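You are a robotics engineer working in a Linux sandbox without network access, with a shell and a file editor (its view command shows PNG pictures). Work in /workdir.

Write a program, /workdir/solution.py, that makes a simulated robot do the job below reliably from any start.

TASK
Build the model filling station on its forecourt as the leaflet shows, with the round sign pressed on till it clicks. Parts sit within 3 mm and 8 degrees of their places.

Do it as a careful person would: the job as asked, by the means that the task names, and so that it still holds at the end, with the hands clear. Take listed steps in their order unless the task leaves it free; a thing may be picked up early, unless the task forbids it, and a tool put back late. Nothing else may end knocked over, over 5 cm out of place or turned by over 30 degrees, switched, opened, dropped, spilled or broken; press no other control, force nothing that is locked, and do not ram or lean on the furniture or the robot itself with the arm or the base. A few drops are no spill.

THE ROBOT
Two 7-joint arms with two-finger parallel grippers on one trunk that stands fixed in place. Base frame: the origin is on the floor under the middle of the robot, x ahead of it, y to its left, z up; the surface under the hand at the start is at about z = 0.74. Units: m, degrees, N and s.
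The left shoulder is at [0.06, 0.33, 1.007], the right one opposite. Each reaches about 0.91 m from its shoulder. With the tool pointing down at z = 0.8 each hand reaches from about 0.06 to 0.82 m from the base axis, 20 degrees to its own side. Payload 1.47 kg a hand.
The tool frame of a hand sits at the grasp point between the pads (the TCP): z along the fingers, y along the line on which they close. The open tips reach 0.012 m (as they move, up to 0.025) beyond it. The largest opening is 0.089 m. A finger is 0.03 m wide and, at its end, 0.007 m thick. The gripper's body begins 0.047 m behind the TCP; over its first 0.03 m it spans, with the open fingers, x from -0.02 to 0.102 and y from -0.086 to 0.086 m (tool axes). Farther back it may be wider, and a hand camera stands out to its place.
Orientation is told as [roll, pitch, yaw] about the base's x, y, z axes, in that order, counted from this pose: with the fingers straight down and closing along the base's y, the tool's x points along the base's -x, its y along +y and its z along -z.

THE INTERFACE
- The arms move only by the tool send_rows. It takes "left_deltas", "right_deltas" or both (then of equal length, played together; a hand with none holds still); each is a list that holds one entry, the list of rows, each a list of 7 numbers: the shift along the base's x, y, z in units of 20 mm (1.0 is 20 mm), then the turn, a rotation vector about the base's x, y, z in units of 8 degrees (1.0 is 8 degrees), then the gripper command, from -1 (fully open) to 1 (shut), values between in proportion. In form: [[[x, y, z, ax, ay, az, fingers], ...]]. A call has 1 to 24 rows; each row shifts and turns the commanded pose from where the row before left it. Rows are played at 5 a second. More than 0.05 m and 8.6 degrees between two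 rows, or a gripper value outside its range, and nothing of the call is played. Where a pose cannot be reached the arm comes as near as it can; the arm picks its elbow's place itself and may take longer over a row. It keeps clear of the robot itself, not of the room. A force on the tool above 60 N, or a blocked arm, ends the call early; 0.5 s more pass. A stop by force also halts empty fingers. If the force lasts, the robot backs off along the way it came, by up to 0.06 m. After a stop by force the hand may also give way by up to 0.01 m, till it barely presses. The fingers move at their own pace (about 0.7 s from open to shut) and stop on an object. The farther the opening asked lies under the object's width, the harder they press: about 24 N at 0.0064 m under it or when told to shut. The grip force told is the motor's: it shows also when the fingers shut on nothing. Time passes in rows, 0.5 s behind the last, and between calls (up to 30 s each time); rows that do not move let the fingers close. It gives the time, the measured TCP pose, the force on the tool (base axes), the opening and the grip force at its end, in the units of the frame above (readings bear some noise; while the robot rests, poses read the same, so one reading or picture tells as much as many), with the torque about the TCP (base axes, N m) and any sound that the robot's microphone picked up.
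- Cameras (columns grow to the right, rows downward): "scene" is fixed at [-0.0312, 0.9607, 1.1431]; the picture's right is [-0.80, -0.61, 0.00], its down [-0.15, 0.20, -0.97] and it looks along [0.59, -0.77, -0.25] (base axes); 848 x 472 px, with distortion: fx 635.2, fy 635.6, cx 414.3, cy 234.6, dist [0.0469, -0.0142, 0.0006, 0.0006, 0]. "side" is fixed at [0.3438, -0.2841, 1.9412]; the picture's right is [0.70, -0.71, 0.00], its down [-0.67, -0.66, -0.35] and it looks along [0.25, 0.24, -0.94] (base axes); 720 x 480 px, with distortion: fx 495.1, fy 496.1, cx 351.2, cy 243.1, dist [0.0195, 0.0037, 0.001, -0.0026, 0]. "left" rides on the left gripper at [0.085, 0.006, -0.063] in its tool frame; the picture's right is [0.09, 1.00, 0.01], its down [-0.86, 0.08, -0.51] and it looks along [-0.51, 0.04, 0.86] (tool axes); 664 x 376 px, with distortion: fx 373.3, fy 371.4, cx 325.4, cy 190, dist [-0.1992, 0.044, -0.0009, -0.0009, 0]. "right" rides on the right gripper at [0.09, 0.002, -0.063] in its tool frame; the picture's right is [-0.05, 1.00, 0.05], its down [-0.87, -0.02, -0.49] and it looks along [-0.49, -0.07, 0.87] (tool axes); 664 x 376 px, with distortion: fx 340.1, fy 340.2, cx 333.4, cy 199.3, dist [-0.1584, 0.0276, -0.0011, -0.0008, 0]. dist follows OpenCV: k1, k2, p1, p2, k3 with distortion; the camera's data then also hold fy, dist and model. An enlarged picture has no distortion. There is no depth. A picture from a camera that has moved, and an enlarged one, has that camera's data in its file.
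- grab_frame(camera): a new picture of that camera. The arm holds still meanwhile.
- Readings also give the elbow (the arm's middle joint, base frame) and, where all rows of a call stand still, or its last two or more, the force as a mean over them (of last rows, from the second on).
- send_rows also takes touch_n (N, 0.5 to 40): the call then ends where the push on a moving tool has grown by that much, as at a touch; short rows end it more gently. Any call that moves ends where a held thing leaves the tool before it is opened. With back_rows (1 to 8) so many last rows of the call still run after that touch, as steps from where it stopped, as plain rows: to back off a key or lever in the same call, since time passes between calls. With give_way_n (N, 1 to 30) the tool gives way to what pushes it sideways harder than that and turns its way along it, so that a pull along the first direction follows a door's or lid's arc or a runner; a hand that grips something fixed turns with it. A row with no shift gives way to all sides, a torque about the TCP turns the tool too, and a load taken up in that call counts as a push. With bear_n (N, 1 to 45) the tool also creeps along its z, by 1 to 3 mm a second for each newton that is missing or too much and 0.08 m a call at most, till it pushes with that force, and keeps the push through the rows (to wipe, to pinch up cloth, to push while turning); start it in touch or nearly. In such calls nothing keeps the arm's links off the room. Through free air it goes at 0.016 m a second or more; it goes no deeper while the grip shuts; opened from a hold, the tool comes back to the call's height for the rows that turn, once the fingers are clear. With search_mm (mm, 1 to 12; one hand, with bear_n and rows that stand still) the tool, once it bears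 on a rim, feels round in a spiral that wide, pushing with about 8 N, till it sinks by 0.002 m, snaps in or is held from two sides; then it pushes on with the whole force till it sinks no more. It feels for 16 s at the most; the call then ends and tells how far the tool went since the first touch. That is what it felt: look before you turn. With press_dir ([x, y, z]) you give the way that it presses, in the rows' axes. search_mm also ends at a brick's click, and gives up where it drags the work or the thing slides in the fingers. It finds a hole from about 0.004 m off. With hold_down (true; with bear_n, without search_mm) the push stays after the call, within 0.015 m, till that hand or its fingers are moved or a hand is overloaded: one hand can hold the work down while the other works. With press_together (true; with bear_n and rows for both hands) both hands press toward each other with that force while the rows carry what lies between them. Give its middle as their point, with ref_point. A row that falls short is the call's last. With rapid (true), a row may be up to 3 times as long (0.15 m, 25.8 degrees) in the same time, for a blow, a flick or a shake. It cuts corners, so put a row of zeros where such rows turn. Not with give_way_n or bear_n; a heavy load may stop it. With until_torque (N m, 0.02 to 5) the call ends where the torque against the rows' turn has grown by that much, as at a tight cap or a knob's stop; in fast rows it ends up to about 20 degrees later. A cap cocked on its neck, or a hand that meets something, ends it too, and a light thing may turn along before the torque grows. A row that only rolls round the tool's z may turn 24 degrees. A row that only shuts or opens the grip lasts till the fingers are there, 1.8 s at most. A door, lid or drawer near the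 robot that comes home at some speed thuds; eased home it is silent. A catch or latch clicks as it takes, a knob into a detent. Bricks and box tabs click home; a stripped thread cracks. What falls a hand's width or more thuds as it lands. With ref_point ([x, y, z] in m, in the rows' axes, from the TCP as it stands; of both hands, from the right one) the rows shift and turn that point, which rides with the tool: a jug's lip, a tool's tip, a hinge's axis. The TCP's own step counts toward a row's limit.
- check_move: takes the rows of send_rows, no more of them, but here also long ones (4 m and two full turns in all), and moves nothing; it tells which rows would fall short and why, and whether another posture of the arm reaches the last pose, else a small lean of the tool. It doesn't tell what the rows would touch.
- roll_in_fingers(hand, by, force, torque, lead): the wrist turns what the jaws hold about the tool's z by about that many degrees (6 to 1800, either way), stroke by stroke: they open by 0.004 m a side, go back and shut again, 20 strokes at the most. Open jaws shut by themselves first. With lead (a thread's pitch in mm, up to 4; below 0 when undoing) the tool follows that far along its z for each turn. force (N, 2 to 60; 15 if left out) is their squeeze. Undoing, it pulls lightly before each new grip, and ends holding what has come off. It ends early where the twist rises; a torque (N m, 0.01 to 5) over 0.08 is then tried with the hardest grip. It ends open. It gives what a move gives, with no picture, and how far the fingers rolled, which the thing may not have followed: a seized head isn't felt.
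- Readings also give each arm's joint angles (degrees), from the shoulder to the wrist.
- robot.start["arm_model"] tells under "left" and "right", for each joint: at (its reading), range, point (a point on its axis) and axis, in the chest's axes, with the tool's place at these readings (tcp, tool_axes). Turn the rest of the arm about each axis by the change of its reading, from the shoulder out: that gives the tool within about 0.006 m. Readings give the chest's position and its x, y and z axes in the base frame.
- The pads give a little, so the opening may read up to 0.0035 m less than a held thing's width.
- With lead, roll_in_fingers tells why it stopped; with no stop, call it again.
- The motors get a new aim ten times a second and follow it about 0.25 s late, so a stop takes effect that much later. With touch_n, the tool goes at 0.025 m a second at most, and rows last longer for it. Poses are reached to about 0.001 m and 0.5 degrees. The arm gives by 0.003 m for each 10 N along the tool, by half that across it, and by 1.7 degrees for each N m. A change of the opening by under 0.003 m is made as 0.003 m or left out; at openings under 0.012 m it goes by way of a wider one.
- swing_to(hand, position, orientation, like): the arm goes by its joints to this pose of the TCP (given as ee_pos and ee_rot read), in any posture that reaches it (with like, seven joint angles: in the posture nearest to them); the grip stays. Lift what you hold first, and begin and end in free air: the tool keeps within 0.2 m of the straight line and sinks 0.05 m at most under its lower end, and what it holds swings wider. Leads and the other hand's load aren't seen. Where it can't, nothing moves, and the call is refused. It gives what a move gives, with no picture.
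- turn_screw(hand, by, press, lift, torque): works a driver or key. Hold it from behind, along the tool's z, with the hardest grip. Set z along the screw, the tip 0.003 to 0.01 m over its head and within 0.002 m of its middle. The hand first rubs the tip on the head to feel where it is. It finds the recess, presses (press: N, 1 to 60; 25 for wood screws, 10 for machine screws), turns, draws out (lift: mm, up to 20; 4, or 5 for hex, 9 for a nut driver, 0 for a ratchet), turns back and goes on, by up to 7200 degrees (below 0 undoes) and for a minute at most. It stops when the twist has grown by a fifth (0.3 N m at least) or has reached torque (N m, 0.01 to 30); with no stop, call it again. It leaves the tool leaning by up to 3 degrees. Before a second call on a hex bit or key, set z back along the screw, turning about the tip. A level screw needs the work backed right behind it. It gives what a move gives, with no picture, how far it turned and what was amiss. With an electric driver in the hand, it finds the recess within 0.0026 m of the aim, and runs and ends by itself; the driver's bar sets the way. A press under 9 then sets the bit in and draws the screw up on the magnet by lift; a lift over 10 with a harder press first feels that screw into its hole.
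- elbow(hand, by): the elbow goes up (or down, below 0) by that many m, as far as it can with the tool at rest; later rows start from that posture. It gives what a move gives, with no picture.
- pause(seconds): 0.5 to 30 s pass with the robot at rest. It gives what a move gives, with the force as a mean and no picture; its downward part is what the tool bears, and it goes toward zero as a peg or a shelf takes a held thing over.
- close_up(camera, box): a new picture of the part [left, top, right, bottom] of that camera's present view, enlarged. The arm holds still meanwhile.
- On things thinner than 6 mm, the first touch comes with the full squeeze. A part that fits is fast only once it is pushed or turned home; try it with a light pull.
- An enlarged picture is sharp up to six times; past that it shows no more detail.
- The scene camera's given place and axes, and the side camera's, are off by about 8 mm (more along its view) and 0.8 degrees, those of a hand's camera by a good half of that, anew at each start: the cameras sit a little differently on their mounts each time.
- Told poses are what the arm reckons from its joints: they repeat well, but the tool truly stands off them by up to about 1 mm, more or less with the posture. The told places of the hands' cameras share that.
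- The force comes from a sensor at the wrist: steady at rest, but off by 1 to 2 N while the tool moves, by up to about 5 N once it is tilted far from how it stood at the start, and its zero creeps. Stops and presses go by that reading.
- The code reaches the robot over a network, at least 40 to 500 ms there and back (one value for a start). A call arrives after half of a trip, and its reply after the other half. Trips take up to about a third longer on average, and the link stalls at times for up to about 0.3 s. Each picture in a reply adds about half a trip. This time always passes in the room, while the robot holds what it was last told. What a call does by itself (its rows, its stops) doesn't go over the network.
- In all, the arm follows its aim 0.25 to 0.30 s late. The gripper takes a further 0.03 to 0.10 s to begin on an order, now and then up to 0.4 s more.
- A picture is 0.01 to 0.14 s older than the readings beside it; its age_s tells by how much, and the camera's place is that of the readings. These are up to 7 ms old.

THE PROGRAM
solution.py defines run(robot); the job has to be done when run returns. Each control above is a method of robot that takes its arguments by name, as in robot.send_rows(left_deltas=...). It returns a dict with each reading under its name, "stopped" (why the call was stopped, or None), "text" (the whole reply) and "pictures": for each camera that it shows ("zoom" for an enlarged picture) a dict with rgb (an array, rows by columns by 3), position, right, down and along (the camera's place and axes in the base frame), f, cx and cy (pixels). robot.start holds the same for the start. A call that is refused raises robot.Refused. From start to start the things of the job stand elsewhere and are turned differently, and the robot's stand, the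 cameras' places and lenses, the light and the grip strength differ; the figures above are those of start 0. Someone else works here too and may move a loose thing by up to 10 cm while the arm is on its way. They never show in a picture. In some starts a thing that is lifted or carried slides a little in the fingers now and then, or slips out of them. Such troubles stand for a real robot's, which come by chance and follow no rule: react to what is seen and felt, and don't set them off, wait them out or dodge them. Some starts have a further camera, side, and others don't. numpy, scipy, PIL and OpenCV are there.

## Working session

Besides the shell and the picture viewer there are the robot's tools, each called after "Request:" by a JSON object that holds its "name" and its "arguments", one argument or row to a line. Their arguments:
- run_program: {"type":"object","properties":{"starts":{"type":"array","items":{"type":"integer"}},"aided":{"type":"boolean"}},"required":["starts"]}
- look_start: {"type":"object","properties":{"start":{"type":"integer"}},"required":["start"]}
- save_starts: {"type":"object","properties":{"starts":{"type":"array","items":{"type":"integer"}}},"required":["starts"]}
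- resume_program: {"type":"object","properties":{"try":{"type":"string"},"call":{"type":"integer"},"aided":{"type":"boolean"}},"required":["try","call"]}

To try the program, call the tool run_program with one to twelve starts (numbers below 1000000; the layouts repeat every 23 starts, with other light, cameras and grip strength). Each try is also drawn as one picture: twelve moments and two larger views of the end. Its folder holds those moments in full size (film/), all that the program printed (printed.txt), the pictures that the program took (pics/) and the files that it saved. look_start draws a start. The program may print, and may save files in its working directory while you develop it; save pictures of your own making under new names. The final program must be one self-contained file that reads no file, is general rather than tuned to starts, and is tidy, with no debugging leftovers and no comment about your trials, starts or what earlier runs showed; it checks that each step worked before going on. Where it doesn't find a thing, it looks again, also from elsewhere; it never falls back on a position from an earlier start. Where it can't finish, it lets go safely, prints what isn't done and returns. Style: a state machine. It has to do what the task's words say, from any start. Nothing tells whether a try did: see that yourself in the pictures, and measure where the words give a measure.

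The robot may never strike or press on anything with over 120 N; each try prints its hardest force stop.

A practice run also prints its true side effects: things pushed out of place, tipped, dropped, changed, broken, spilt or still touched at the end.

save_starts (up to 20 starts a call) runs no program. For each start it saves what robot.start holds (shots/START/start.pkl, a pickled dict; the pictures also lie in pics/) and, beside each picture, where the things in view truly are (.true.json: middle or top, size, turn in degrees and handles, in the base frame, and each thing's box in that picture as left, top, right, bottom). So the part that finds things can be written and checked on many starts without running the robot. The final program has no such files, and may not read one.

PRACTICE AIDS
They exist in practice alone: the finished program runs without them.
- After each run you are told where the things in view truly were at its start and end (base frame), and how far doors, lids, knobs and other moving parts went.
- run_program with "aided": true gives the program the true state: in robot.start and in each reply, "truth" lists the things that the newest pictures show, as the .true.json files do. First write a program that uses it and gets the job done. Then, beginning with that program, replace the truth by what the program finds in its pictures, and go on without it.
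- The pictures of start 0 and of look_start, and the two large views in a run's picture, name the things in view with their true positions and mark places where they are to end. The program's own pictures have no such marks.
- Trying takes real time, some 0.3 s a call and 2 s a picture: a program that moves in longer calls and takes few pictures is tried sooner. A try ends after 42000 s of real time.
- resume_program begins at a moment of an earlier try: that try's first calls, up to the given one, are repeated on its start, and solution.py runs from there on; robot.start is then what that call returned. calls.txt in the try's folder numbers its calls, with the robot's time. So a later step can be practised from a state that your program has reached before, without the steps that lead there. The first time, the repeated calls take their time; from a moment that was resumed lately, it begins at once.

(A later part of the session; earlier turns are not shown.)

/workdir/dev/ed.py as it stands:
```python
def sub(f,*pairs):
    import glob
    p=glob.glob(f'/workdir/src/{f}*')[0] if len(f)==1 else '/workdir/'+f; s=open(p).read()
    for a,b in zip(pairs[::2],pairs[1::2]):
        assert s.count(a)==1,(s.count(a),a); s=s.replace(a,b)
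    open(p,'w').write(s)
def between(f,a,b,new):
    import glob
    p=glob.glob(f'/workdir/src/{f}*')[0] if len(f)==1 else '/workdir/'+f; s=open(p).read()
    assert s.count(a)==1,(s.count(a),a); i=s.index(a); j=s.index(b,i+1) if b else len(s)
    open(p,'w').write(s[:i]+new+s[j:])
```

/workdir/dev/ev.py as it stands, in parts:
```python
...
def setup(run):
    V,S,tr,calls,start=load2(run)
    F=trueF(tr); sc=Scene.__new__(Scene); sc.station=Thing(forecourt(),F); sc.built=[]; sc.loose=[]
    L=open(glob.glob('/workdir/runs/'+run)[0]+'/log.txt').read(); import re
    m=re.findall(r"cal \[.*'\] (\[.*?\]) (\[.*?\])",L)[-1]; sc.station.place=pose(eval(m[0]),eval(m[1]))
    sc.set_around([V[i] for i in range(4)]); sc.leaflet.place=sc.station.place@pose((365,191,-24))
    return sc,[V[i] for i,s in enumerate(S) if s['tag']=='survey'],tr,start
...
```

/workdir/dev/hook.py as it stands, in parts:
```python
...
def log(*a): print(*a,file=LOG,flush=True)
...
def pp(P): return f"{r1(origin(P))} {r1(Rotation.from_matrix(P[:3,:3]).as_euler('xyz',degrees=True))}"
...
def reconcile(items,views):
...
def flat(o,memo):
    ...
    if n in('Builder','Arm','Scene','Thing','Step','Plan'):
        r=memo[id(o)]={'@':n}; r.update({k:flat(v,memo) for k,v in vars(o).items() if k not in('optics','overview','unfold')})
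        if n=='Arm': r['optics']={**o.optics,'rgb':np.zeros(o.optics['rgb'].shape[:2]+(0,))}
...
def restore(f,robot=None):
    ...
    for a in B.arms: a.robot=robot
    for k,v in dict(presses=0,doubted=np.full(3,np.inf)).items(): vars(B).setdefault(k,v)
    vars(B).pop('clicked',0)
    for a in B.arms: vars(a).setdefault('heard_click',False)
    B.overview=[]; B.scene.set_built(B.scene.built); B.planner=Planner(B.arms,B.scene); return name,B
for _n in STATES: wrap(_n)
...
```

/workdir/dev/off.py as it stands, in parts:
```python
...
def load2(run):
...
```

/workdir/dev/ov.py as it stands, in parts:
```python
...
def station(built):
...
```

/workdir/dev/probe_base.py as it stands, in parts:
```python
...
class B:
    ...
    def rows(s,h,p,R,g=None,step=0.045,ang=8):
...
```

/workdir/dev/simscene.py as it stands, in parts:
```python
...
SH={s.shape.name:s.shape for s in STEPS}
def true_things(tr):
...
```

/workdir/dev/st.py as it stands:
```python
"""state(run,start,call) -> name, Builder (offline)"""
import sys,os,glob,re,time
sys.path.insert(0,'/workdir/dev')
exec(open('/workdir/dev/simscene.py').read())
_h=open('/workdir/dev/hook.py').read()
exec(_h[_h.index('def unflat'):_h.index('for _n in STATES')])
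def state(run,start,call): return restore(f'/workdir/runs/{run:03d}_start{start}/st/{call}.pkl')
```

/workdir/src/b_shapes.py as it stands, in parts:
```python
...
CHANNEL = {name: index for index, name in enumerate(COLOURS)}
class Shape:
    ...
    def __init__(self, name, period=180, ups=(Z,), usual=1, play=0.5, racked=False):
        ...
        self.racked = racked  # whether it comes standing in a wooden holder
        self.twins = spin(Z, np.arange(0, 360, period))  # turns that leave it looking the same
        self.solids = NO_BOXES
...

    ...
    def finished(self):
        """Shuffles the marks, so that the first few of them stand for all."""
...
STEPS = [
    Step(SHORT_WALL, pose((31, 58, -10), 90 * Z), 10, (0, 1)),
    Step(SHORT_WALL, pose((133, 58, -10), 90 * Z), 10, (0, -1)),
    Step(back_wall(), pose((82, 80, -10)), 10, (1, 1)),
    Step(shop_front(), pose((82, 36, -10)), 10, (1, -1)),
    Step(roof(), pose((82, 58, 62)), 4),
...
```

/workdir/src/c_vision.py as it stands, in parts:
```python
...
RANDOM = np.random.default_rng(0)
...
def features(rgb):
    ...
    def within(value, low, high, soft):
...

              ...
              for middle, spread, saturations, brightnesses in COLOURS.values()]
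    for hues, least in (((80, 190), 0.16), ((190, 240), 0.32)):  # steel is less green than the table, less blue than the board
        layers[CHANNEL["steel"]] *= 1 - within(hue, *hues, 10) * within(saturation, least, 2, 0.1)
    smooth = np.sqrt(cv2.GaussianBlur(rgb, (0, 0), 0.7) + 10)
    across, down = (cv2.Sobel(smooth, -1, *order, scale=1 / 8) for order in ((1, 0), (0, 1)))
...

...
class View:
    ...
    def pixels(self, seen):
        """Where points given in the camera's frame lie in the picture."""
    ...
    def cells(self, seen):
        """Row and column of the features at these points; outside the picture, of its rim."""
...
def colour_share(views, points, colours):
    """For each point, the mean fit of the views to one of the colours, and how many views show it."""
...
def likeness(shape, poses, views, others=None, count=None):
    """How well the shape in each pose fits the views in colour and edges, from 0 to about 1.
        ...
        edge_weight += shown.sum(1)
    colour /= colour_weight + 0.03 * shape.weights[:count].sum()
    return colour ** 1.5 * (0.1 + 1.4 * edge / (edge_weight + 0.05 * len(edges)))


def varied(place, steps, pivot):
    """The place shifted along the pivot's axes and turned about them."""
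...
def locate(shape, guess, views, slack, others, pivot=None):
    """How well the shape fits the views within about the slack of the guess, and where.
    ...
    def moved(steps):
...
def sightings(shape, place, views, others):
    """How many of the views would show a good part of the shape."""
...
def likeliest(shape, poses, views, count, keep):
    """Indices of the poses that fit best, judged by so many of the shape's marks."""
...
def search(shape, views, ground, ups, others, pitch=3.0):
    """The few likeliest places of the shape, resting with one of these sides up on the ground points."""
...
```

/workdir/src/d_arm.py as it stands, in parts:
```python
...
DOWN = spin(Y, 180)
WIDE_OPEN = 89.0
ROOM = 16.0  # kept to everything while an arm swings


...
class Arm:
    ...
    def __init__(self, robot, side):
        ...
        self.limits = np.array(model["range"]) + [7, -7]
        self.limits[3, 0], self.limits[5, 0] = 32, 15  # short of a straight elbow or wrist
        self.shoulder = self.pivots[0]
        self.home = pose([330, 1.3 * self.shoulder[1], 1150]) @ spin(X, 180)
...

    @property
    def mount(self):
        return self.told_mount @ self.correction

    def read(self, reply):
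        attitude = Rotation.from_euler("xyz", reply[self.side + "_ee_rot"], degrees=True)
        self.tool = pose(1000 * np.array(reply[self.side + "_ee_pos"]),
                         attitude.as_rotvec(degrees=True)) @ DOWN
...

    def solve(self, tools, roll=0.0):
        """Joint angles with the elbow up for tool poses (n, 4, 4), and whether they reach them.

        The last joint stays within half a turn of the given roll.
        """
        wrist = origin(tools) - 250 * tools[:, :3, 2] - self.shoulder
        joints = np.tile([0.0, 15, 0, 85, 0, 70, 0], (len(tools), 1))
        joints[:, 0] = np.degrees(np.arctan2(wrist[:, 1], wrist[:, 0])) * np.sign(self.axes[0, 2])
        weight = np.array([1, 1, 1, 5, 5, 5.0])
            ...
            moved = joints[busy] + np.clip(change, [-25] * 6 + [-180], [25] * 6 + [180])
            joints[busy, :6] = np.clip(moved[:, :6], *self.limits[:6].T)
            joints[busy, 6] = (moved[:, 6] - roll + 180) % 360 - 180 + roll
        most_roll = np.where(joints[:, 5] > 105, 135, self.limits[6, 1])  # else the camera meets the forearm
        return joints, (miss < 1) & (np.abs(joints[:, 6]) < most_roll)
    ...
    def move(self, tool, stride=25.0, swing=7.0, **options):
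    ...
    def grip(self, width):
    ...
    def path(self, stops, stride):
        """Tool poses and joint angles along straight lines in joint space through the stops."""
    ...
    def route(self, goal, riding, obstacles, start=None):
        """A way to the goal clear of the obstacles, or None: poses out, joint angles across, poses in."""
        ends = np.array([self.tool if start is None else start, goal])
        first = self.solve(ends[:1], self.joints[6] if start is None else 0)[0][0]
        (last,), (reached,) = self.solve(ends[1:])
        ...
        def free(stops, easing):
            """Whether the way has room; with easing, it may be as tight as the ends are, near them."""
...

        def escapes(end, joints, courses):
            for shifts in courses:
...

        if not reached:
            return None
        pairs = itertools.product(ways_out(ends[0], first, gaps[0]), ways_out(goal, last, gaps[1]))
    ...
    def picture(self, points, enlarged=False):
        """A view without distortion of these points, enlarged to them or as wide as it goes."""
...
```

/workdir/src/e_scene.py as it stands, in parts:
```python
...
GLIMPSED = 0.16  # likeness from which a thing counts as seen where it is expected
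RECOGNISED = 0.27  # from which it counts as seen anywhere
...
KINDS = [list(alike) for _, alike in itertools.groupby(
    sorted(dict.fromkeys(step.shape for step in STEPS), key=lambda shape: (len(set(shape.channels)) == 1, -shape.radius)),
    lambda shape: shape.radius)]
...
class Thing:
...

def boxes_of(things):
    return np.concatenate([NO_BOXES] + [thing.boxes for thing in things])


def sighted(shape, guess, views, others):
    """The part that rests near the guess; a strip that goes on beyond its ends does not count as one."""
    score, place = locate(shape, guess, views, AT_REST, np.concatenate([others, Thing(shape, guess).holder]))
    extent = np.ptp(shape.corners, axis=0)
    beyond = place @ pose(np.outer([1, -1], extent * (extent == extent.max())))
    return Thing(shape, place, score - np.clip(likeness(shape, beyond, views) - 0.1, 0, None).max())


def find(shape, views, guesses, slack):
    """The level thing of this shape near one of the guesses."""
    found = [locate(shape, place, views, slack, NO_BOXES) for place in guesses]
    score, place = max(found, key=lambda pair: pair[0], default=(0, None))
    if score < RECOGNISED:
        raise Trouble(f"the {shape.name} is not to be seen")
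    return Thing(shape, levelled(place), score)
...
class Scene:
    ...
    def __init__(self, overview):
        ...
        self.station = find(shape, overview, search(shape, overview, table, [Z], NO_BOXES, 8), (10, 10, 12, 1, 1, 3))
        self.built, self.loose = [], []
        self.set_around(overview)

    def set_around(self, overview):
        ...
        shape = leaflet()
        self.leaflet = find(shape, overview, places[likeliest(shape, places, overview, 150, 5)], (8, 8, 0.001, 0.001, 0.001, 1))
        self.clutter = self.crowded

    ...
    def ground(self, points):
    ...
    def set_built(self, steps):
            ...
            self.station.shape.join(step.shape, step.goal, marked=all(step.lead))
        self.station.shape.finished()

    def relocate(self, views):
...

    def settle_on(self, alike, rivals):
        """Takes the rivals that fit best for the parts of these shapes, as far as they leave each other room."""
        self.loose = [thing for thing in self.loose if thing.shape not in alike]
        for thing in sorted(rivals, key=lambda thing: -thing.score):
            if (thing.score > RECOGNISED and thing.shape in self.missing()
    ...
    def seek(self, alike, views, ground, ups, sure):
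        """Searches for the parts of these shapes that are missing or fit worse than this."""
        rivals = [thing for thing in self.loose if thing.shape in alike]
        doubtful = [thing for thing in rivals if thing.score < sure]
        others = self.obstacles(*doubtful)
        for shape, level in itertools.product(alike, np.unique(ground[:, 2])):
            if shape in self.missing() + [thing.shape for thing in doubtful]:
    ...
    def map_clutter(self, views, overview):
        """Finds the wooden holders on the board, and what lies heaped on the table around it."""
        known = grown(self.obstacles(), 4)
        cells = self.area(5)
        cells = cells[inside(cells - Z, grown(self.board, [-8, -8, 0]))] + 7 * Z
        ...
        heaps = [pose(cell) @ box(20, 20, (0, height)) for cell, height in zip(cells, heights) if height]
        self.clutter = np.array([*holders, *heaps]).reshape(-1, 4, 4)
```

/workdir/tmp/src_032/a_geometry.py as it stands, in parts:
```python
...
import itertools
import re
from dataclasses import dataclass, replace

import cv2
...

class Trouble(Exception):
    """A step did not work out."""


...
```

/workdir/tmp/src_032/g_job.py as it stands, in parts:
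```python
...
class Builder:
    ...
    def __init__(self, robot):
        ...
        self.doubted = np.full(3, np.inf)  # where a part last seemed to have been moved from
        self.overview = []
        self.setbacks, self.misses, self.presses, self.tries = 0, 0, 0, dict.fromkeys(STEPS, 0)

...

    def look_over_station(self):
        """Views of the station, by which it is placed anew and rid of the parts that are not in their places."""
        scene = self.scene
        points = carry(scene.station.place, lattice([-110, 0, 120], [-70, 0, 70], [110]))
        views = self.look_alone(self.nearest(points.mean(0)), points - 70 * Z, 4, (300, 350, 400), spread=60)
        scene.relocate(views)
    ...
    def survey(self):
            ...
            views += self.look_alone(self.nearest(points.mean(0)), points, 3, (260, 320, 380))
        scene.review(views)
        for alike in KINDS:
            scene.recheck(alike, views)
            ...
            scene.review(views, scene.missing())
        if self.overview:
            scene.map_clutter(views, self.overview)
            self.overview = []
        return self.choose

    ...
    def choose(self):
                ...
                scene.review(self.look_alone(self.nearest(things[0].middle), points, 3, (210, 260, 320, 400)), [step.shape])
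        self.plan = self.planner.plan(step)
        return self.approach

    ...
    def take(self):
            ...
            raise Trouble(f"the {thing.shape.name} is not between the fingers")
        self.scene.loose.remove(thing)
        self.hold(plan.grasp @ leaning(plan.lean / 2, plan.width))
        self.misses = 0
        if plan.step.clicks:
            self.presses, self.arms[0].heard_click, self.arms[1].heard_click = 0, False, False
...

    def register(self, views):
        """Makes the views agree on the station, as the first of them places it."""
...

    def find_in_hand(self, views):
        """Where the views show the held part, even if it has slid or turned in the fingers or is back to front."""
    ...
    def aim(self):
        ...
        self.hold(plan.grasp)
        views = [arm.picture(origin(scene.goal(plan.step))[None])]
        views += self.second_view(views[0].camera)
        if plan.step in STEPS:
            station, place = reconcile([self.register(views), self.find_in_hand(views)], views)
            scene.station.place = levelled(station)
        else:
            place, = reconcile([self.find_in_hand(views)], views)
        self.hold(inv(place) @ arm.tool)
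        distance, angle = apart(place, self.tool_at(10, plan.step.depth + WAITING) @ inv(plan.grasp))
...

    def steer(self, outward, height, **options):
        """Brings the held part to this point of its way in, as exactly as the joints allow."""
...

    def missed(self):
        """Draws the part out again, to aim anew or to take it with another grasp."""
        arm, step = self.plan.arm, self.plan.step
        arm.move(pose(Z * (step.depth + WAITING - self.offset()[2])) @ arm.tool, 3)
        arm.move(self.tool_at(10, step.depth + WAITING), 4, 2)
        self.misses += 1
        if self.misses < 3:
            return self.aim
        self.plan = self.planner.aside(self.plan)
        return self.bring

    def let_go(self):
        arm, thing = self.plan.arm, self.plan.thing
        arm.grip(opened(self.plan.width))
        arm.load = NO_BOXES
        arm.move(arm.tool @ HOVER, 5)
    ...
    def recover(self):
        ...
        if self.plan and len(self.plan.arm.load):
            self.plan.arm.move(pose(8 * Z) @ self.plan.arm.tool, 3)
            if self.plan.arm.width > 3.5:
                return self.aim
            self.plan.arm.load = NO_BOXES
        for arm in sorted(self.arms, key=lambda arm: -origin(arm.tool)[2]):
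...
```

```bash
cd /workdir && python3 - <<'EOF'
import sys; sys.path.insert(0,'dev')
from ed import *
sub('a','import re\n','import re\nimport warnings\n','''

class Trouble(''','''
warnings.filterwarnings("ignore", "Gimbal lock")


class Trouble(''')
sub('d','''        self.limits[3, 0], self.limits[5, 0] = 32, 15  # short of a straight elbow or wrist
''','''        self.limits[0] = -80, 80  # ahead of the trunk
        self.limits[3, 0], self.limits[5, 0] = 32, 15  # short of a straight elbow or wrist
''','''    def solve(self, tools, roll=0.0):''','''    def solve(self, tools, near=EASY_POSTURE):''',
'''        The last joint stays within half a turn of the given roll.
''','''        The last joint stays within half a turn of the given posture, and the limits make room for it.
''','''        joints = np.tile([0.0, 15, 0, 85, 0, 70, 0], (len(tools), 1))
''','''        low, high = np.minimum(self.limits[:, 0], near - 3), np.maximum(self.limits[:, 1], near + 3)
        joints = np.tile(EASY_POSTURE, (len(tools), 1))
''','''np.clip(moved[:, :6], *self.limits[:6].T)''','''moved.clip(low, high)[:, :6]''',
'''(moved[:, 6] - roll + 180) % 360 - 180 + roll''','''(moved[:, 6] - near[6] + 180) % 360 - 180 + near[6]''',
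'''135, self.limits[6, 1])  # else''','''135, self.limits[6, 1]).clip(abs(near[6]) + 3)  # else''',
'''WIDE_OPEN = 89.0
''','''WIDE_OPEN = 89.0
EASY_POSTURE = np.array([0.0, 15, 0, 85, 0, 70, 0])
''','''self.joints[6] if start is None else 0)''','''self.joints if start is None else EASY_POSTURE)''')
between('d','''        def escapes(end, joints, courses):''','''        if not reached:
            return None''','''        def escapes(joints, courses):
            for course in courses:
                stops = [joints]
                for stop in course:
                    if not free([stops[-1], stop], True):
                        break
                    stops = stops + [stop]
                    if free([stop], False):
                        yield stops

        def ways_out(end, joints, gap):
            """Ways into free air: straight ones, or else bent ones, or with the whole arm raised."""
            def course(shifts):
                stops, fine = self.solve(pose(shifts) @ end, joints)
                return stops[np.logical_and.accumulate(fine)]

            inward, aside, back = unit((self.shoulder - origin(end)) * [1, 1, 0]), end[:3, 1], -end[:3, 2]
            directions = [Z, back, Z + 0.5 * inward, 0.7 * (back + aside), 0.7 * (back - aside)]
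            straight = [np.outer([35, 80, 140, 220], direction) for direction in directions]
            bent = [sidestep + np.outer([0, 50, 110, 180], direction) for direction in directions[:3]
                    for sidestep in (25 * (back + aside), 25 * (back - aside), 70 * back)]
            raised = joints - np.outer([4, 9, 16], np.eye(7)[1])
            ways = list(escapes(joints, map(course, straight))) or list(escapes(joints, map(course, bent)))
            return [[joints]] * bool(gap > ROOM) + ways + list(escapes(joints, [raised]))

''')
sub('e','''def find(shape, views, guesses, slack):''','''def find(shape, views, guesses, slack, least=RECOGNISED):''','''    if score < RECOGNISED:
        raise''','''    if score < least:
        raise''','''        self.leaflet = find(shape, overview, places[likeliest(shape, places, overview, 150, 5)], (8, 8, 0.001, 0.001, 0.001, 1))
''','''        guesses = places[likeliest(shape, places, overview, 150, 5)]
        self.leaflet = find(shape, overview, guesses, (8, 8, 0.001, 0.001, 0.001, 1), GLIMPSED)
''')
between('e','''    @property
    def holder(self):''','''

def boxes_of''','''    @property
    def holder(self):
        """The box of the wooden holder round its foot, if it may stand in one."""
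        if not self.shape.racked or self.place[2, 2] < 0.9:
            return NO_BOXES
        return self.place @ box(*self.shape.corners.max(0)[:2] + 7, (0, 12))[None]
''')
between('e','def sighted(','def find(','''def sighted(shape, guess, views, others):
    """The part that rests near the guess; a holder speaks for it, and a likeness beyond its ends against it."""
    thing = Thing(shape, *locate(shape, guess, views, AT_REST, others)[::-1])
    extent = np.ptp(shape.corners, axis=0)
    beyond = thing.place @ pose(np.outer([1, -1], extent * (extent == extent.max())))
    thing.score -= np.clip(likeness(shape, beyond, views) - 0.1, 0, None).max()
    for holder in grown(thing.holder, [-3.5, -3.5, -2]):
        wood, _ = colour_share(views, carry(holder, CUBE[1::2]), [CHANNEL["wood"]])
        thing.score += 0.8 * wood.mean() * np.clip(min(thing.score, 0.8 - thing.score), 0, None)
    return thing


''')
sub('e','''        self.clutter = np.array([*holders, *heaps]).reshape(-1, 4, 4)
''','''        self.clutter = np.concatenate([holders, np.reshape(heaps, (-1, 4, 4))])
''')
sub('b','''        self.twins = spin(Z''','''        self.sample = 0.04  # the share of its marks that a view must show to count half
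        self.twins = spin(Z''')
sub('c','0.03 * shape.weights[:count].sum()','0.75 * shape.sample * shape.weights[:count].sum()','0.05 * len(edges))','1.25 * shape.sample * len(edges))')
sub('e','''        self.station.shape.finished()
''','''        self.station.shape.finished().sample /= 1 + 0.3 * len(steps)
''')
EOF
cat > tmp/rg.py <<'EOF'
import sys; A=sys.argv[1:]
exec(open('/workdir/dev/simscene.py').read())
for run in A:
    V,S,tr,calls,start=load2(run); sc=Scene.__new__(Scene); sc.station=Thing(None,BASE); rows=[]
    for c in calls:
        if c[1]!='forecourt' or len(c[4])>1: continue
        sc.set_built(STEPS[:len(c[2])]); v=V[c[4][0][0]]; v.told=c[4][0][1]; sh=sc.station.shape
        s=likeness(sh,c[9][None],[v],c[6])[0]; a=RANDOM.uniform(0,7); d=RANDOM.uniform(15,50)
        f=locate(sh,pose(d*np.array([np.cos(a),np.sin(a),0]))@c[9]@spin(Z,RANDOM.uniform(-8,8)),[v],c[5],c[6])[0]
        if c[5][0]<2: rows.append([])
        rows[-1].append((s,f)); del V[v.n]
    print(run,'true',np.sort([max(x[0] for x in r) for r in rows])[:6].round(2),'moved',np.sort([max(x[1] for x in r) for r in rows])[::-1][:8].round(2),'single',np.percentile([x[0] for r in rows for x in r],[0,10,25,50]).round(2))
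EOF
(python3 tmp/rg.py 032_start24 032_start27 032_start30 > tmp/o1 &  python3 tmp/rg.py 032_start26 032_start28 > tmp/o2; wait; cat tmp/o1 tmp/o2)
```

```text
032_start24 true [0.45 0.46 0.47 0.52 0.54 0.58] moved [0.28 0.25 0.23 0.23 0.22 0.2  0.18 0.17] single [0.33 0.45 0.55 0.67]
032_start27 true [0.49 0.49 0.55 0.58 0.6  0.65] moved [0.33 0.26 0.23 0.23 0.22 0.19 0.15 0.14] single [0.25 0.49 0.6  0.73]
032_start30 true [0.33 0.53 0.63 0.68 0.7  0.74] moved [0.45 0.3  0.24 0.23 0.22 0.17 0.15 0.13] single [0.23 0.54 0.66 0.76]
032_start26 true [0.37 0.52 0.56 0.56 0.57 0.57] moved [0.3  0.27 0.23 0.22 0.19 0.15 0.14 0.13] single [0.28 0.46 0.54 0.61]
032_start28 true [0.45 0.55 0.59 0.6  0.65 0.66] moved [0.35 0.29 0.28 0.24 0.21 0.19 0.16 0.14] single [0.16 0.43 0.54 0.71]
```

```bash
cd /workdir && python3 - <<'EOF'
import sys; sys.path.insert(0,'dev')
from ed import *
sub('e','''np.concatenate([holders, np.reshape(heaps, (-1, 4, 4))])''','''np.concatenate([holders, np.reshape(heaps, (-1, 4, 4)), *(thing.holder for thing in self.loose)])''')
sub('g','''    def look_over_station(self):
''','''    def look_over_station(self, arm=None):
''','''self.look_alone(self.nearest(points.mean(0)), points - 70 * Z''','''self.look_alone(arm or self.nearest(points.mean(0)), points - 70 * Z''',
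'''        self.overview = []
        self.setbacks,''','''        self.station_doubted = False  # whether it has been sought anew while this part is held
        self.overview = []
        self.setbacks,''',
'''        scene.review(views)
        for alike''','''        if self.overview:
            scene.set_around(self.overview + views)
        scene.review(views)
        for alike''',
'''        self.misses = 0
''','''        self.misses, self.station_doubted = 0, False
''')
between('g','    def register(','    def find_in_hand','''    @property
    def foreground(self):
        """What may hide the station."""
        return np.concatenate([self.plan.arm.boxes, boxes_of(self.scene.loose)])

    def register(self, views):
        """Makes the views agree on the station, as the first of them places it; tells whether they show it."""
        station = self.scene.station
        found = [locate(station.shape, station.place, [view], slack, self.foreground) for view, slack in zip(views, DRIFTS)]
        if found[0][0] > SURE:
            station.place = levelled(found[0][1])
        for view, (score, seen) in zip(views[1:], found[1:]):
            if score > RECOGNISED:
                view.told = station.place @ inv(seen) @ view.told
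        return max(score for score, _ in found) > SURE

''')
sub('g','''        if plan.step in STEPS:
            station, place = reconcile([self.register(views), self.find_in_hand(views)], views)
            scene.station.place = levelled(station)
        else:
            place, = reconcile([self.find_in_hand(views)], views)
''','''        if plan.step not in STEPS:
            place, = reconcile([self.find_in_hand(views)], views)
        elif self.register(views) or self.station_doubted:
            below = scene.station.shape, scene.station.place, DRIFTS[0], self.foreground, pose(seat)
            station, place = reconcile([below, self.find_in_hand(views)], views)
            scene.station.place = levelled(station)
        else:
            return self.find_station
''','''        views = [arm.picture(origin(scene.goal(plan.step))[None])]
        views += self.second''','''        seat = origin(scene.goal(plan.step))
        views = [arm.picture(seat[None])]
        views += self.second''','''    def steer(self''','''    def find_station(self):
        """Has the free hand look whether the station has been moved."""
        self.station_doubted = True
        self.look_over_station(self.other(self.plan.arm))
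        return self.bring

    def steer(self''','''        self.register(views)
        placed, _ = scene.examine(step, views, arm.boxes)
''','''        placed = self.register(views) and scene.examine(step, views, arm.boxes)[0]
''')
between('g','    def missed(','    def let_go','''    def missed(self):
        """Draws the part out again."""
        arm, step = self.plan.arm, self.plan.step
        arm.move(pose(Z * (step.depth + WAITING - self.offset()[2])) @ arm.tool, 3)
        arm.move(self.tool_at(10, step.depth + WAITING), 4, 2)
        return self.retry

    def retry(self):
        """Aims anew, or sets the held part aside to take it with another grasp."""
        self.misses += 1
        if self.misses >= 3:
            self.misses, self.plan = 0, self.planner.aside(self.plan)
        return self.aim if norm(self.offset()) < 100 else self.bring

''')
sub('g','''            self.plan.arm.move(pose(8 * Z) @ self.plan.arm.tool, 3)
            if self.plan.arm.width > 3.5:
                return self.aim
''','''            self.plan.arm.grip(0)
            if self.plan.arm.width > 3.5:
                return self.retry
''')
sub('dev/hook.py','dict(presses=0,','dict(station_doubted=False,presses=0,')
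EOF
cat > tmp/a.py <<'EOF'
exec(open('/workdir/dev/st.py').read())
for run,s,c in((32,24,553),(32,26,482)):
    n,B=state(run,s,c); a=B.arms[1]; t=time.time(); r=a.route(a.home,a.riding,B.surroundings(a)); print(r and (pp(r[0][0]),pp(r[0][-1])),time.time()-t)
EOF
python3 tmp/a.py; (python3 dev/ev.py 023_start1 023_start21 023_start3 023_start2 > tmp/o1 & python3 dev/pl.py 023_start2 023_start18 023_start19 > tmp/o2; wait; cat tmp/o1 tmp/o2)
```

```text
('[633.8 -92.  903.8] [179.7  19.4   8.5]', '[633.8 -92.  903.8] [179.7  19.4   8.5]') 0.10836315155029297
('[633.5 106.8 927.6] [-179.2   -8.8   95.2]', '[633.5 106.8 927.6] [-179.2   -8.8   95.2]') 0.14807605743408203
023_start1 119s S-0.14 -0.07|L-0.11 -0.23|T-0.17|canopy 0.67|shop fr 0.76|long wa 0.74|roof 0.52|taxi 0.52|column 0.58|column 0.55|short w 0.75|short w 0.66|red pum 0.82|green p 0.51|sign 0.69|pole 0.45   214
023_start21 100s S-0.33 -0.14|L-0.09 -0.23|T-0.34|canopy 0.85|shop fr 0.79|long wa 0.71|roof 0.95|taxi 0.81|column 0.65|column 0.63|short w 0.65|short w 0.56|red pum 0.76|green p 0.56|sign 0.81|pole 0.47   139
023_start3 84s L-0.18 -0.26|S-0.24 -0.15|T-0.19|canopy 0.86|long wa 0.76|shop fr 0.76|roof 0.84|taxi 0.58|column 0.59|column 0.56|short w 0.73|short w 0.67|red pum 0.76|green p 0.58|sign 0.68|pole 0.58   195
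023_start2 75s L-0.14 -0.25|S-0.26 -0.10|T-0.20|canopy 0.75|long wa 0.82|shop fr 0.69|roof 0.98|taxi 0.59|column 0.57|column 0.55|short w 0.72|short w 0.68|red pum 0.48|green p 0.36|sign 0.68|pole 0.39   182
start2 172 80s shor:l35/20/20 shor:l8/30/30 long:l8/20/20STAGE long:r8/20/20 shop:l8/10/10L19STAGE shop:r8/0/0 roof:l57/30/30 red :r14/10/10 gree:r14/0/0 colu:r12/20/20 colu:r12/0/0 cano:l54/0/0 pole:r8/0/0 sign:r44/3/92 taxi:l42/60/60
start18 119 83s shor:r8/0/0 shor:r8/30/30 long:r8/10/10 shop:r8/20/20 roof:r57/10/10 red :l14/0/0STAGE red :r14/20/20 gree:l20/10/10 colu:r12/20/20 colu:l12/10/10 cano:l54/10/10 pole:l12/10/10 sign:l44/20/70 taxi:r42/30/30L12STAGE taxi:r42/0/0STAGE taxi:r42/60/60
start19 128 70s shor:r8/10/10 shor:r8/20/20 long:r8/20/20 shop:r8/20/20 roof:r57/10/10 red :r20/30/30 gree:l20/20/20 colu:r12/20/20 colu:l12/20/20 cano:l54/20/20STAGE cano:l54/30/30STAGE cano:r54/20/20 pole:l12/30/30 sign:l44/22/69L5 taxi:r42/50/50STAGE taxi:r42/0/0STAGE taxi:r42/60/60
```

```bash
cd /workdir && cat > tmp/a.py <<'EOF'
exec(open('/workdir/dev/st.py').read())
acc={}
for run in ['023_start1','023_start18','023_start19','023_start2','023_start21','023_start3','032_start24','032_start26','032_start27','032_start28','032_start30']:
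    V,S,tr,calls,start=load2(run); idx=[i for i,s in enumerate(S) if s['tag']=='survey' and i<30]
    al=true_things(S[idx[-1]]['truth']); o=[]
    for T in al:
        if T.shape.name not in('pole','column','long wall'): continue
        oth=boxes_of([t for t in al if t is not T]); vs=[V[i] for i in idx]
        sc,P=locate(T.shape,T.place,vs,AT_REST,oth); h=T.shape.corners.max(0)
        M=np.array([[colour_share(vs,carry(P,CUBE[1::2]*[h[0]+d,h[1]+d,z]),[CHANNEL['wood']])[0].mean() for d in(1,2.5,4,5.5,7,8.5)] for z in(6,9,12,15,18)])
        acc.setdefault(T.shape.name,[]).append(M)
        if T.shape.name=='pole': print(run,round(sc,2),M[2,2].round(2),end='; ')
for k,v in acc.items(): print(k); print(np.mean(v,0).round(2))
EOF
python3 tmp/a.py
```

```text
023_start1 0.39 0.22; 023_start18 0.45 0.13; 023_start19 0.36 0.42; 023_start2 0.37 0.1; 023_start21 0.38 0.26; 023_start3 0.53 0.25; 032_start24 0.27 0.19; 032_start26 0.38 0.25; 032_start27 0.43 0.34; 032_start28 0.41 0.48; 032_start30 0.37 0.56; long wall
[[0.41 0.42 0.37 0.14 0.03 0.02]
 [0.38 0.37 0.25 0.11 0.04 0.03]
 [0.29 0.27 0.18 0.11 0.06 0.02]
 [0.2  0.2  0.15 0.11 0.07 0.03]
 [0.13 0.16 0.14 0.11 0.07 0.04]]
column
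[[0.23 0.25 0.26 0.21 0.14 0.12]
 [0.22 0.24 0.25 0.2  0.13 0.12]
 [0.22 0.24 0.22 0.18 0.14 0.12]
 [0.21 0.22 0.19 0.16 0.14 0.13]
 [0.19 0.2  0.18 0.16 0.14 0.12]]
pole
[[0.26 0.28 0.27 0.23 0.17 0.14]
 [0.26 0.29 0.29 0.24 0.18 0.14]
 [0.26 0.3  0.29 0.23 0.19 0.13]
 [0.23 0.27 0.25 0.21 0.18 0.14]
 [0.2  0.21 0.2  0.19 0.19 0.17]]
```

```bash
cd /workdir && python3 - <<'EOF'
import sys; sys.path.insert(0,'dev')
from ed import *
between('e','def sighted(','def find(','''def sighted(shape, guess, views, others):
    """The part that rests near the guess; a strip that goes on beyond its ends does not count as one."""
    score, place = locate(shape, guess, views, AT_REST, others)
    extent = np.ptp(shape.corners, axis=0)
    beyond = place @ pose(np.outer([1, -1], extent * (extent == extent.max())))
    if shape.plain:
        score = (score + prominence(shape, place, views, others)) / 2
    return Thing(shape, place, score - np.clip(likeness(shape, beyond, views) - 0.1, 0, None).max())


''')
sub('e','(len(set(shape.channels)) == 1, -shape.radius)','(shape.plain, -shape.radius)')
sub('b','''        return self

    def core''','''        self.plain = len(set(self.channels)) == 1
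        return self

    def core''')
sub('c','''    for hues, least in (((80, 190), 0.16), ((190, 240), 0.32)):  # steel is less green than the table, less blue than the board
        layers[CHANNEL["steel"]] *= 1 - within(hue, *hues, 10) * within(saturation, least, 2, 0.1)
''','''    layers[CHANNEL["steel"]] *= 1 - within(hue, 80, 190, 10) * within(saturation, 0.2, 2, 0.1)  # not the green table
''','''def varied(''','''def prominence(shape, place, views, others):
    """How well a plain bar stands out from both sides and keeps its colour all along, from 0 to 1."""
    half_x, half_y, length = shape.corners.max(0)
    axis = carry(place, np.outer(np.linspace(0.15, 0.9, 16) * length, Z))
    colours = [np.zeros((0, 3, 3))]
    for view in views:
        aside = unit(np.cross(place[:3, 2], axis[0] - origin(view.camera)))
        reach = np.abs(aside @ place[:3, :2]) @ [half_x, half_y] + 2.5
        seen = carry(inv(view.camera), axis[:, None] + np.outer([0, -reach, reach], aside))
        shown = view.free[view.cells(seen)].all(1) & ~hidden(origin(view.camera), axis, others)
        colours.append(np.log(cv2.remap(view.image, np.float32(view.pixels(seen)), None, cv2.INTER_LINEAR) + 5)[shown])
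    colours = np.concatenate(colours)
    contrast = (norm(colours[:, 1:] - colours[:, :1], axis=-1).min(1) / 0.4).clip(max=1)
    greyness = (2 - np.ptp(colours[:, 0], axis=1) / 0.35).clip(0, 1)
    return contrast @ greyness / (len(colours) + 3)


def varied(''')
EOF
cat > tmp/ph.py <<'EOF'
import sys; A=sys.argv[1:]; sys.argv=sys.argv[:1]; __name__='x'
exec(open('/workdir/dev/ev.py').read())
import os
for run in A[1:]:
    sc,vs,tr,start=setup(run); S=load2(run)[1]; vs=[v for v in vs if v.n<30]; al=true_things(S[vs[-1].n]['truth']); sh=SH[A[0]]
    T=[t for t in al if t.shape is sh][0]; sc.loose=al; oth=sc.obstacles(T); t0=time.time()
    d=lambda t,v:f"{100*t.score:.0f}/{100*prominence(sh,t.place,v,oth):.0f}"
    out=[d(sighted(sh,T.place,vs,oth),vs),'|']; ground=sc.area(3); oth=np.concatenate([oth,grown(T.boxes,6)])
    for ups in (sh.ups[:1],sh.ups[1:]):
      for sel in (vs,vs[0:3],vs[3:6],vs[6:9],vs[9:12]):
        r=[sighted(sh,p,sel,oth) for lv in np.unique(ground[:,2]) for p in search(sh,sel,ground[ground[:,2]==lv],ups,oth)[:3]]
        b=max(r,key=lambda t:t.score,default=None); out.append(d(b,sel)+(f"{carry(inv(sc.table),b.middle)[0].astype(int)[:2]}" if b.score>.4 else '') if b else '-')
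      out.append('|')
    print(run,*out,flush=True)
EOF
sed -i "s/sc.set_around(\[V\[i\] for i in range(4)\]); sc.leaflet.place=sc.station.place@pose((365,191,-24))/sc.table=sc.station.place@pose((0,30,-24)); sc.board=sc.table@box(350,160,(0,8))[None]; sc.clutter=NO_BOXES; sc.leaflet=Thing(leaflet(),sc.station.place@pose((365,191,-24)))/" dev/ev.py
(python3 tmp/ph.py pole 032_start30 032_start27 023_start1 023_start21 023_start2 032_start26 > tmp/o1 &  python3 tmp/ph.py pole 032_start24 032_start28 023_start19 024_start13 024_start5 023_start18 > tmp/o2; wait; cat tmp/o1 tmp/o2)
```

```text
032_start30 51/63 | 48/79[ 21 158] 31/48 26/30 32/52 46/81[ -92 -166] | 68/95[87 50] 70/93[86 49] 52/71[113   4] 56/58[-336 -320] 67/86[ -75 -125] |
032_start27 64/79 | 30/39 42/63[68 57] 42/59[ 159 -152] 48/74[-283   57] 34/45 | 67/91[87  5] 37/79 67/88[87  3] 64/67[-147  -67] 55/77[72 49] |
023_start1 67/77 | 22/32 35/55 26/35 35/59 23/40 | 60/86[-150  -10] 58/87[-43  64] 66/92[-150  -42] 68/93[86  5] 53/55[  63 -167] |
023_start21 56/75 | 42/67[351 138] 33/51 35/47 45/69[353 142] 25/34 | 68/96[87 51] 33/35 52/71[-335 -274] 76/92[87 51] 51/65[ 118 -162] |
023_start2 68/90 | 37/48 46/68[-245   45] 36/62 49/85[119 160] 38/47 | 51/66[29 71] 53/57[-147  -50] 52/71[ -98 -163] 73/92[82 53] 55/80[  88 -159] |
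032_start26 61/83 | 34/38 39/55 33/39 33/51 31/55 | 58/72[148 -75] 57/80[-33 168] 33/86 56/89[360  29] 51/77[  73 -126] |
032_start24 56/71 | 42/61[  61 -156] 34/48 32/45 36/61 29/58 | 59/95[85 49] 63/86[-325 -126] 44/82[ -61 -126] 60/92[87 49] 28/40 |
032_start28 65/88 | 30/21 31/63 28/38 54/71[425 163] 34/49 | 62/94[75 52] 66/91[75  5] 55/58[ -48 -160] 70/93[88  7] 52/61[85  8] |
023_start19 66/92 | 36/54 42/61[461 145] 43/64[129   5] 37/52 38/56 | 67/95[87 47] 68/92[88 48] 65/91[80  5] 62/69[-215  -36] 56/87[-151   15] |
024_start13 64/90 | 27/39 35/51 34/52 36/65 42/75[131  -5] | 58/97[86 48] 60/89[75 51] 52/76[ -31 -121] 71/91[80 51] 60/92[150 -73] |
024_start5 64/87 | 36/59 33/49 33/47 35/52 21/29 | 56/66[  71 -165] 55/86[ 10 167] 57/72[-276 -167] 68/92[84 52] 56/66[  86 -165] |
023_start18 66/85 | 43/56[194  96] 45/74[431 157] 41/64[  98 -159] 32/44 24/21 | 65/95[84 49] 52/73[86 52] 63/89[87  5] 51/91[-101   66] 51/85[-150   13] |
```

```bash
cd /workdir && python3 - <<'EOF'
import sys; sys.path.insert(0,'dev')
from ed import *
sub('e','''        score = (score + prominence(shape, place, views, others)) / 2
''','''        score *= 0.35 + prominence(shape, place, views, others)
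''','''        self.built, self.loose = [], []
''','''        self.built, self.loose = [], []
        self.first_views, self.letdowns = [], []  # the board as it was at first; things that could not be taken
''','''    def settle_on(''','''    def credit(self, thing):
        """Its likeness, less for letdowns at its place, and for a fallen bar that seems to have always lain there."""
        letdowns = sum(other.shape is thing.shape and norm(other.middle - thing.middle) < 12 for other in self.letdowns)
        fallen = thing.shape.plain and thing.place[2, 2] < 0.9
        return thing.score - 0.15 * letdowns - fallen * likeness(thing.shape, thing.place[None], self.first_views)[0]

    def settle_on(''','''sorted(rivals, key=lambda thing: -thing.score)''','''sorted(rivals, key=self.credit, reverse=True)''',
'''        """Searches for the parts of these shapes that are missing or fit worse than this."""''','''        """Searches for the parts of these shapes that are missing, or in view and with less credit than this."""''',
'''        doubtful = [thing for thing in rivals if thing.score < sure]
''','''        doubtful = [thing for thing in rivals
                    if self.credit(thing) < sure and sightings(thing.shape, thing.place, views, NO_BOXES)]
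''','''        known = grown(self.obstacles(), 4)
''','''        self.first_views, known = views, grown(self.obstacles(), 4)
''')
sub('g','''        self.plan = self.planner.plan(step)
        return''','''        scene.letdowns += [replace(thing) for thing in things]
        self.plan = self.planner.plan(step)
        return''','''        self.scene.loose.remove(thing)
''','''        self.scene.loose.remove(thing)
        self.scene.letdowns.clear()
''')
sub('dev/hook.py','    B.overview=[];','    B.scene.first_views=[]; vars(B.scene).setdefault("letdowns",[]); B.overview=[];',"('optics','overview','unfold')","('optics','overview','unfold','first_views')")
EOF
(python3 dev/ev.py 023_start1 023_start21 > tmp/o1 & python3 dev/ev.py 023_start2 023_start3 > tmp/o2; wait; cat tmp/o1 tmp/o2)
```

```text
Traceback (most recent call last):
  File "/workdir/dev/ev.py", line 12, in <module>
    sc,vs,tr,start=setup(run); t=time.time(); sc.review(vs); [sc.recheck(a,vs) for a in KINDS]; t1=time.time(); sc.map_clutter(vs,[])
                                              ~~~~~~~~~^^^^
  File "<string>", line 1287, in review
  File "<string>", line 1279, in seek
  File "<string>", line 1250, in settle_on
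  File "<string>", line 1243, in credit
AttributeError: 'Scene' object has no attribute 'letdowns'
Traceback (most recent call last):
  File "/workdir/dev/ev.py", line 12, in <module>
    sc,vs,tr,start=setup(run); t=time.time(); sc.review(vs); [sc.recheck(a,vs) for a in KINDS]; t1=time.time(); sc.map_clutter(vs,[])
                                              ~~~~~~~~~^^^^
  File "<string>", line 1287, in review
  File "<string>", line 1279, in seek
  File "<string>", line 1250, in settle_on
  File "<string>", line 1243, in credit
AttributeError: 'Scene' object has no attribute 'letdowns'
```

```bash
cd /workdir && sed -i 's/sc.built=\[\]; sc.loose=\[\]$/sc.built=[]; sc.loose=[]; sc.first_views=[]; sc.attempts=[]/' dev/ev.py && sed -i 's/letdowns/attempts/g' src/*.py dev/hook.py && python3 - <<'EOF'
import sys; sys.path.insert(0,'dev')
from ed import *
sub('e','''        self.first_views, self.attempts = [], []  # the board as it was at first; things that could not be taken
''','''        self.first_views = []  # of the board before anything was touched
        self.attempts = []  # the things gone for since the last one was taken
''','less for attempts at its place','less for vain attempts at its place','0.15 * attempts','0.1 * attempts')
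EOF
(python3 dev/ev.py 023_start1 023_start21 > tmp/o1 & python3 dev/ev.py 023_start2 023_start3 > tmp/o2; wait; cat tmp/o1 tmp/o2); python3 dev/build.py "stop=s.setbacks>5"
```

```text
023_start1 89s S-0.22 -0.11|L-0.13 -0.31|T-0.17|canopy 0.67|shop fr 0.74|long wa 0.71|roof 0.52|taxi 0.52|column 0.54|column 0.38|short w 0.75|short w 0.65|red pum 0.82|green p 0.51|sign 0.69|pole 0.62   214
023_start21 78s S-0.40 -0.18|L-0.11 -0.27|T-0.34|canopy 0.85|shop fr 0.79|long wa 0.69|roof 0.95|taxi 0.81|column 0.54|column 0.44|short w 0.64|short w 0.54|red pum 0.76|green p 0.56|sign 0.81|pole 0.41   138
023_start2 77s L-0.22 -0.42|S-0.31 -0.14|T-0.20|canopy 0.73|long wa 0.82|shop fr 0.65|roof 0.98|taxi 0.59|column 0.56|column 0.55|short w 0.72|short w 0.61|red pum 0.47|green p 0.35|sign 0.67|pole 0.58   182
023_start3 83s L-0.25 -0.35|S-0.32 -0.19|T-0.19|canopy 0.85|long wa 0.75|shop fr 0.74|roof 0.84|taxi 0.58|column 0.55|column 0.53|short w 0.73|short w 0.66|red pum 0.76|green p 0.58|sign 0.68|pole 0.61   195
2124 lines
```

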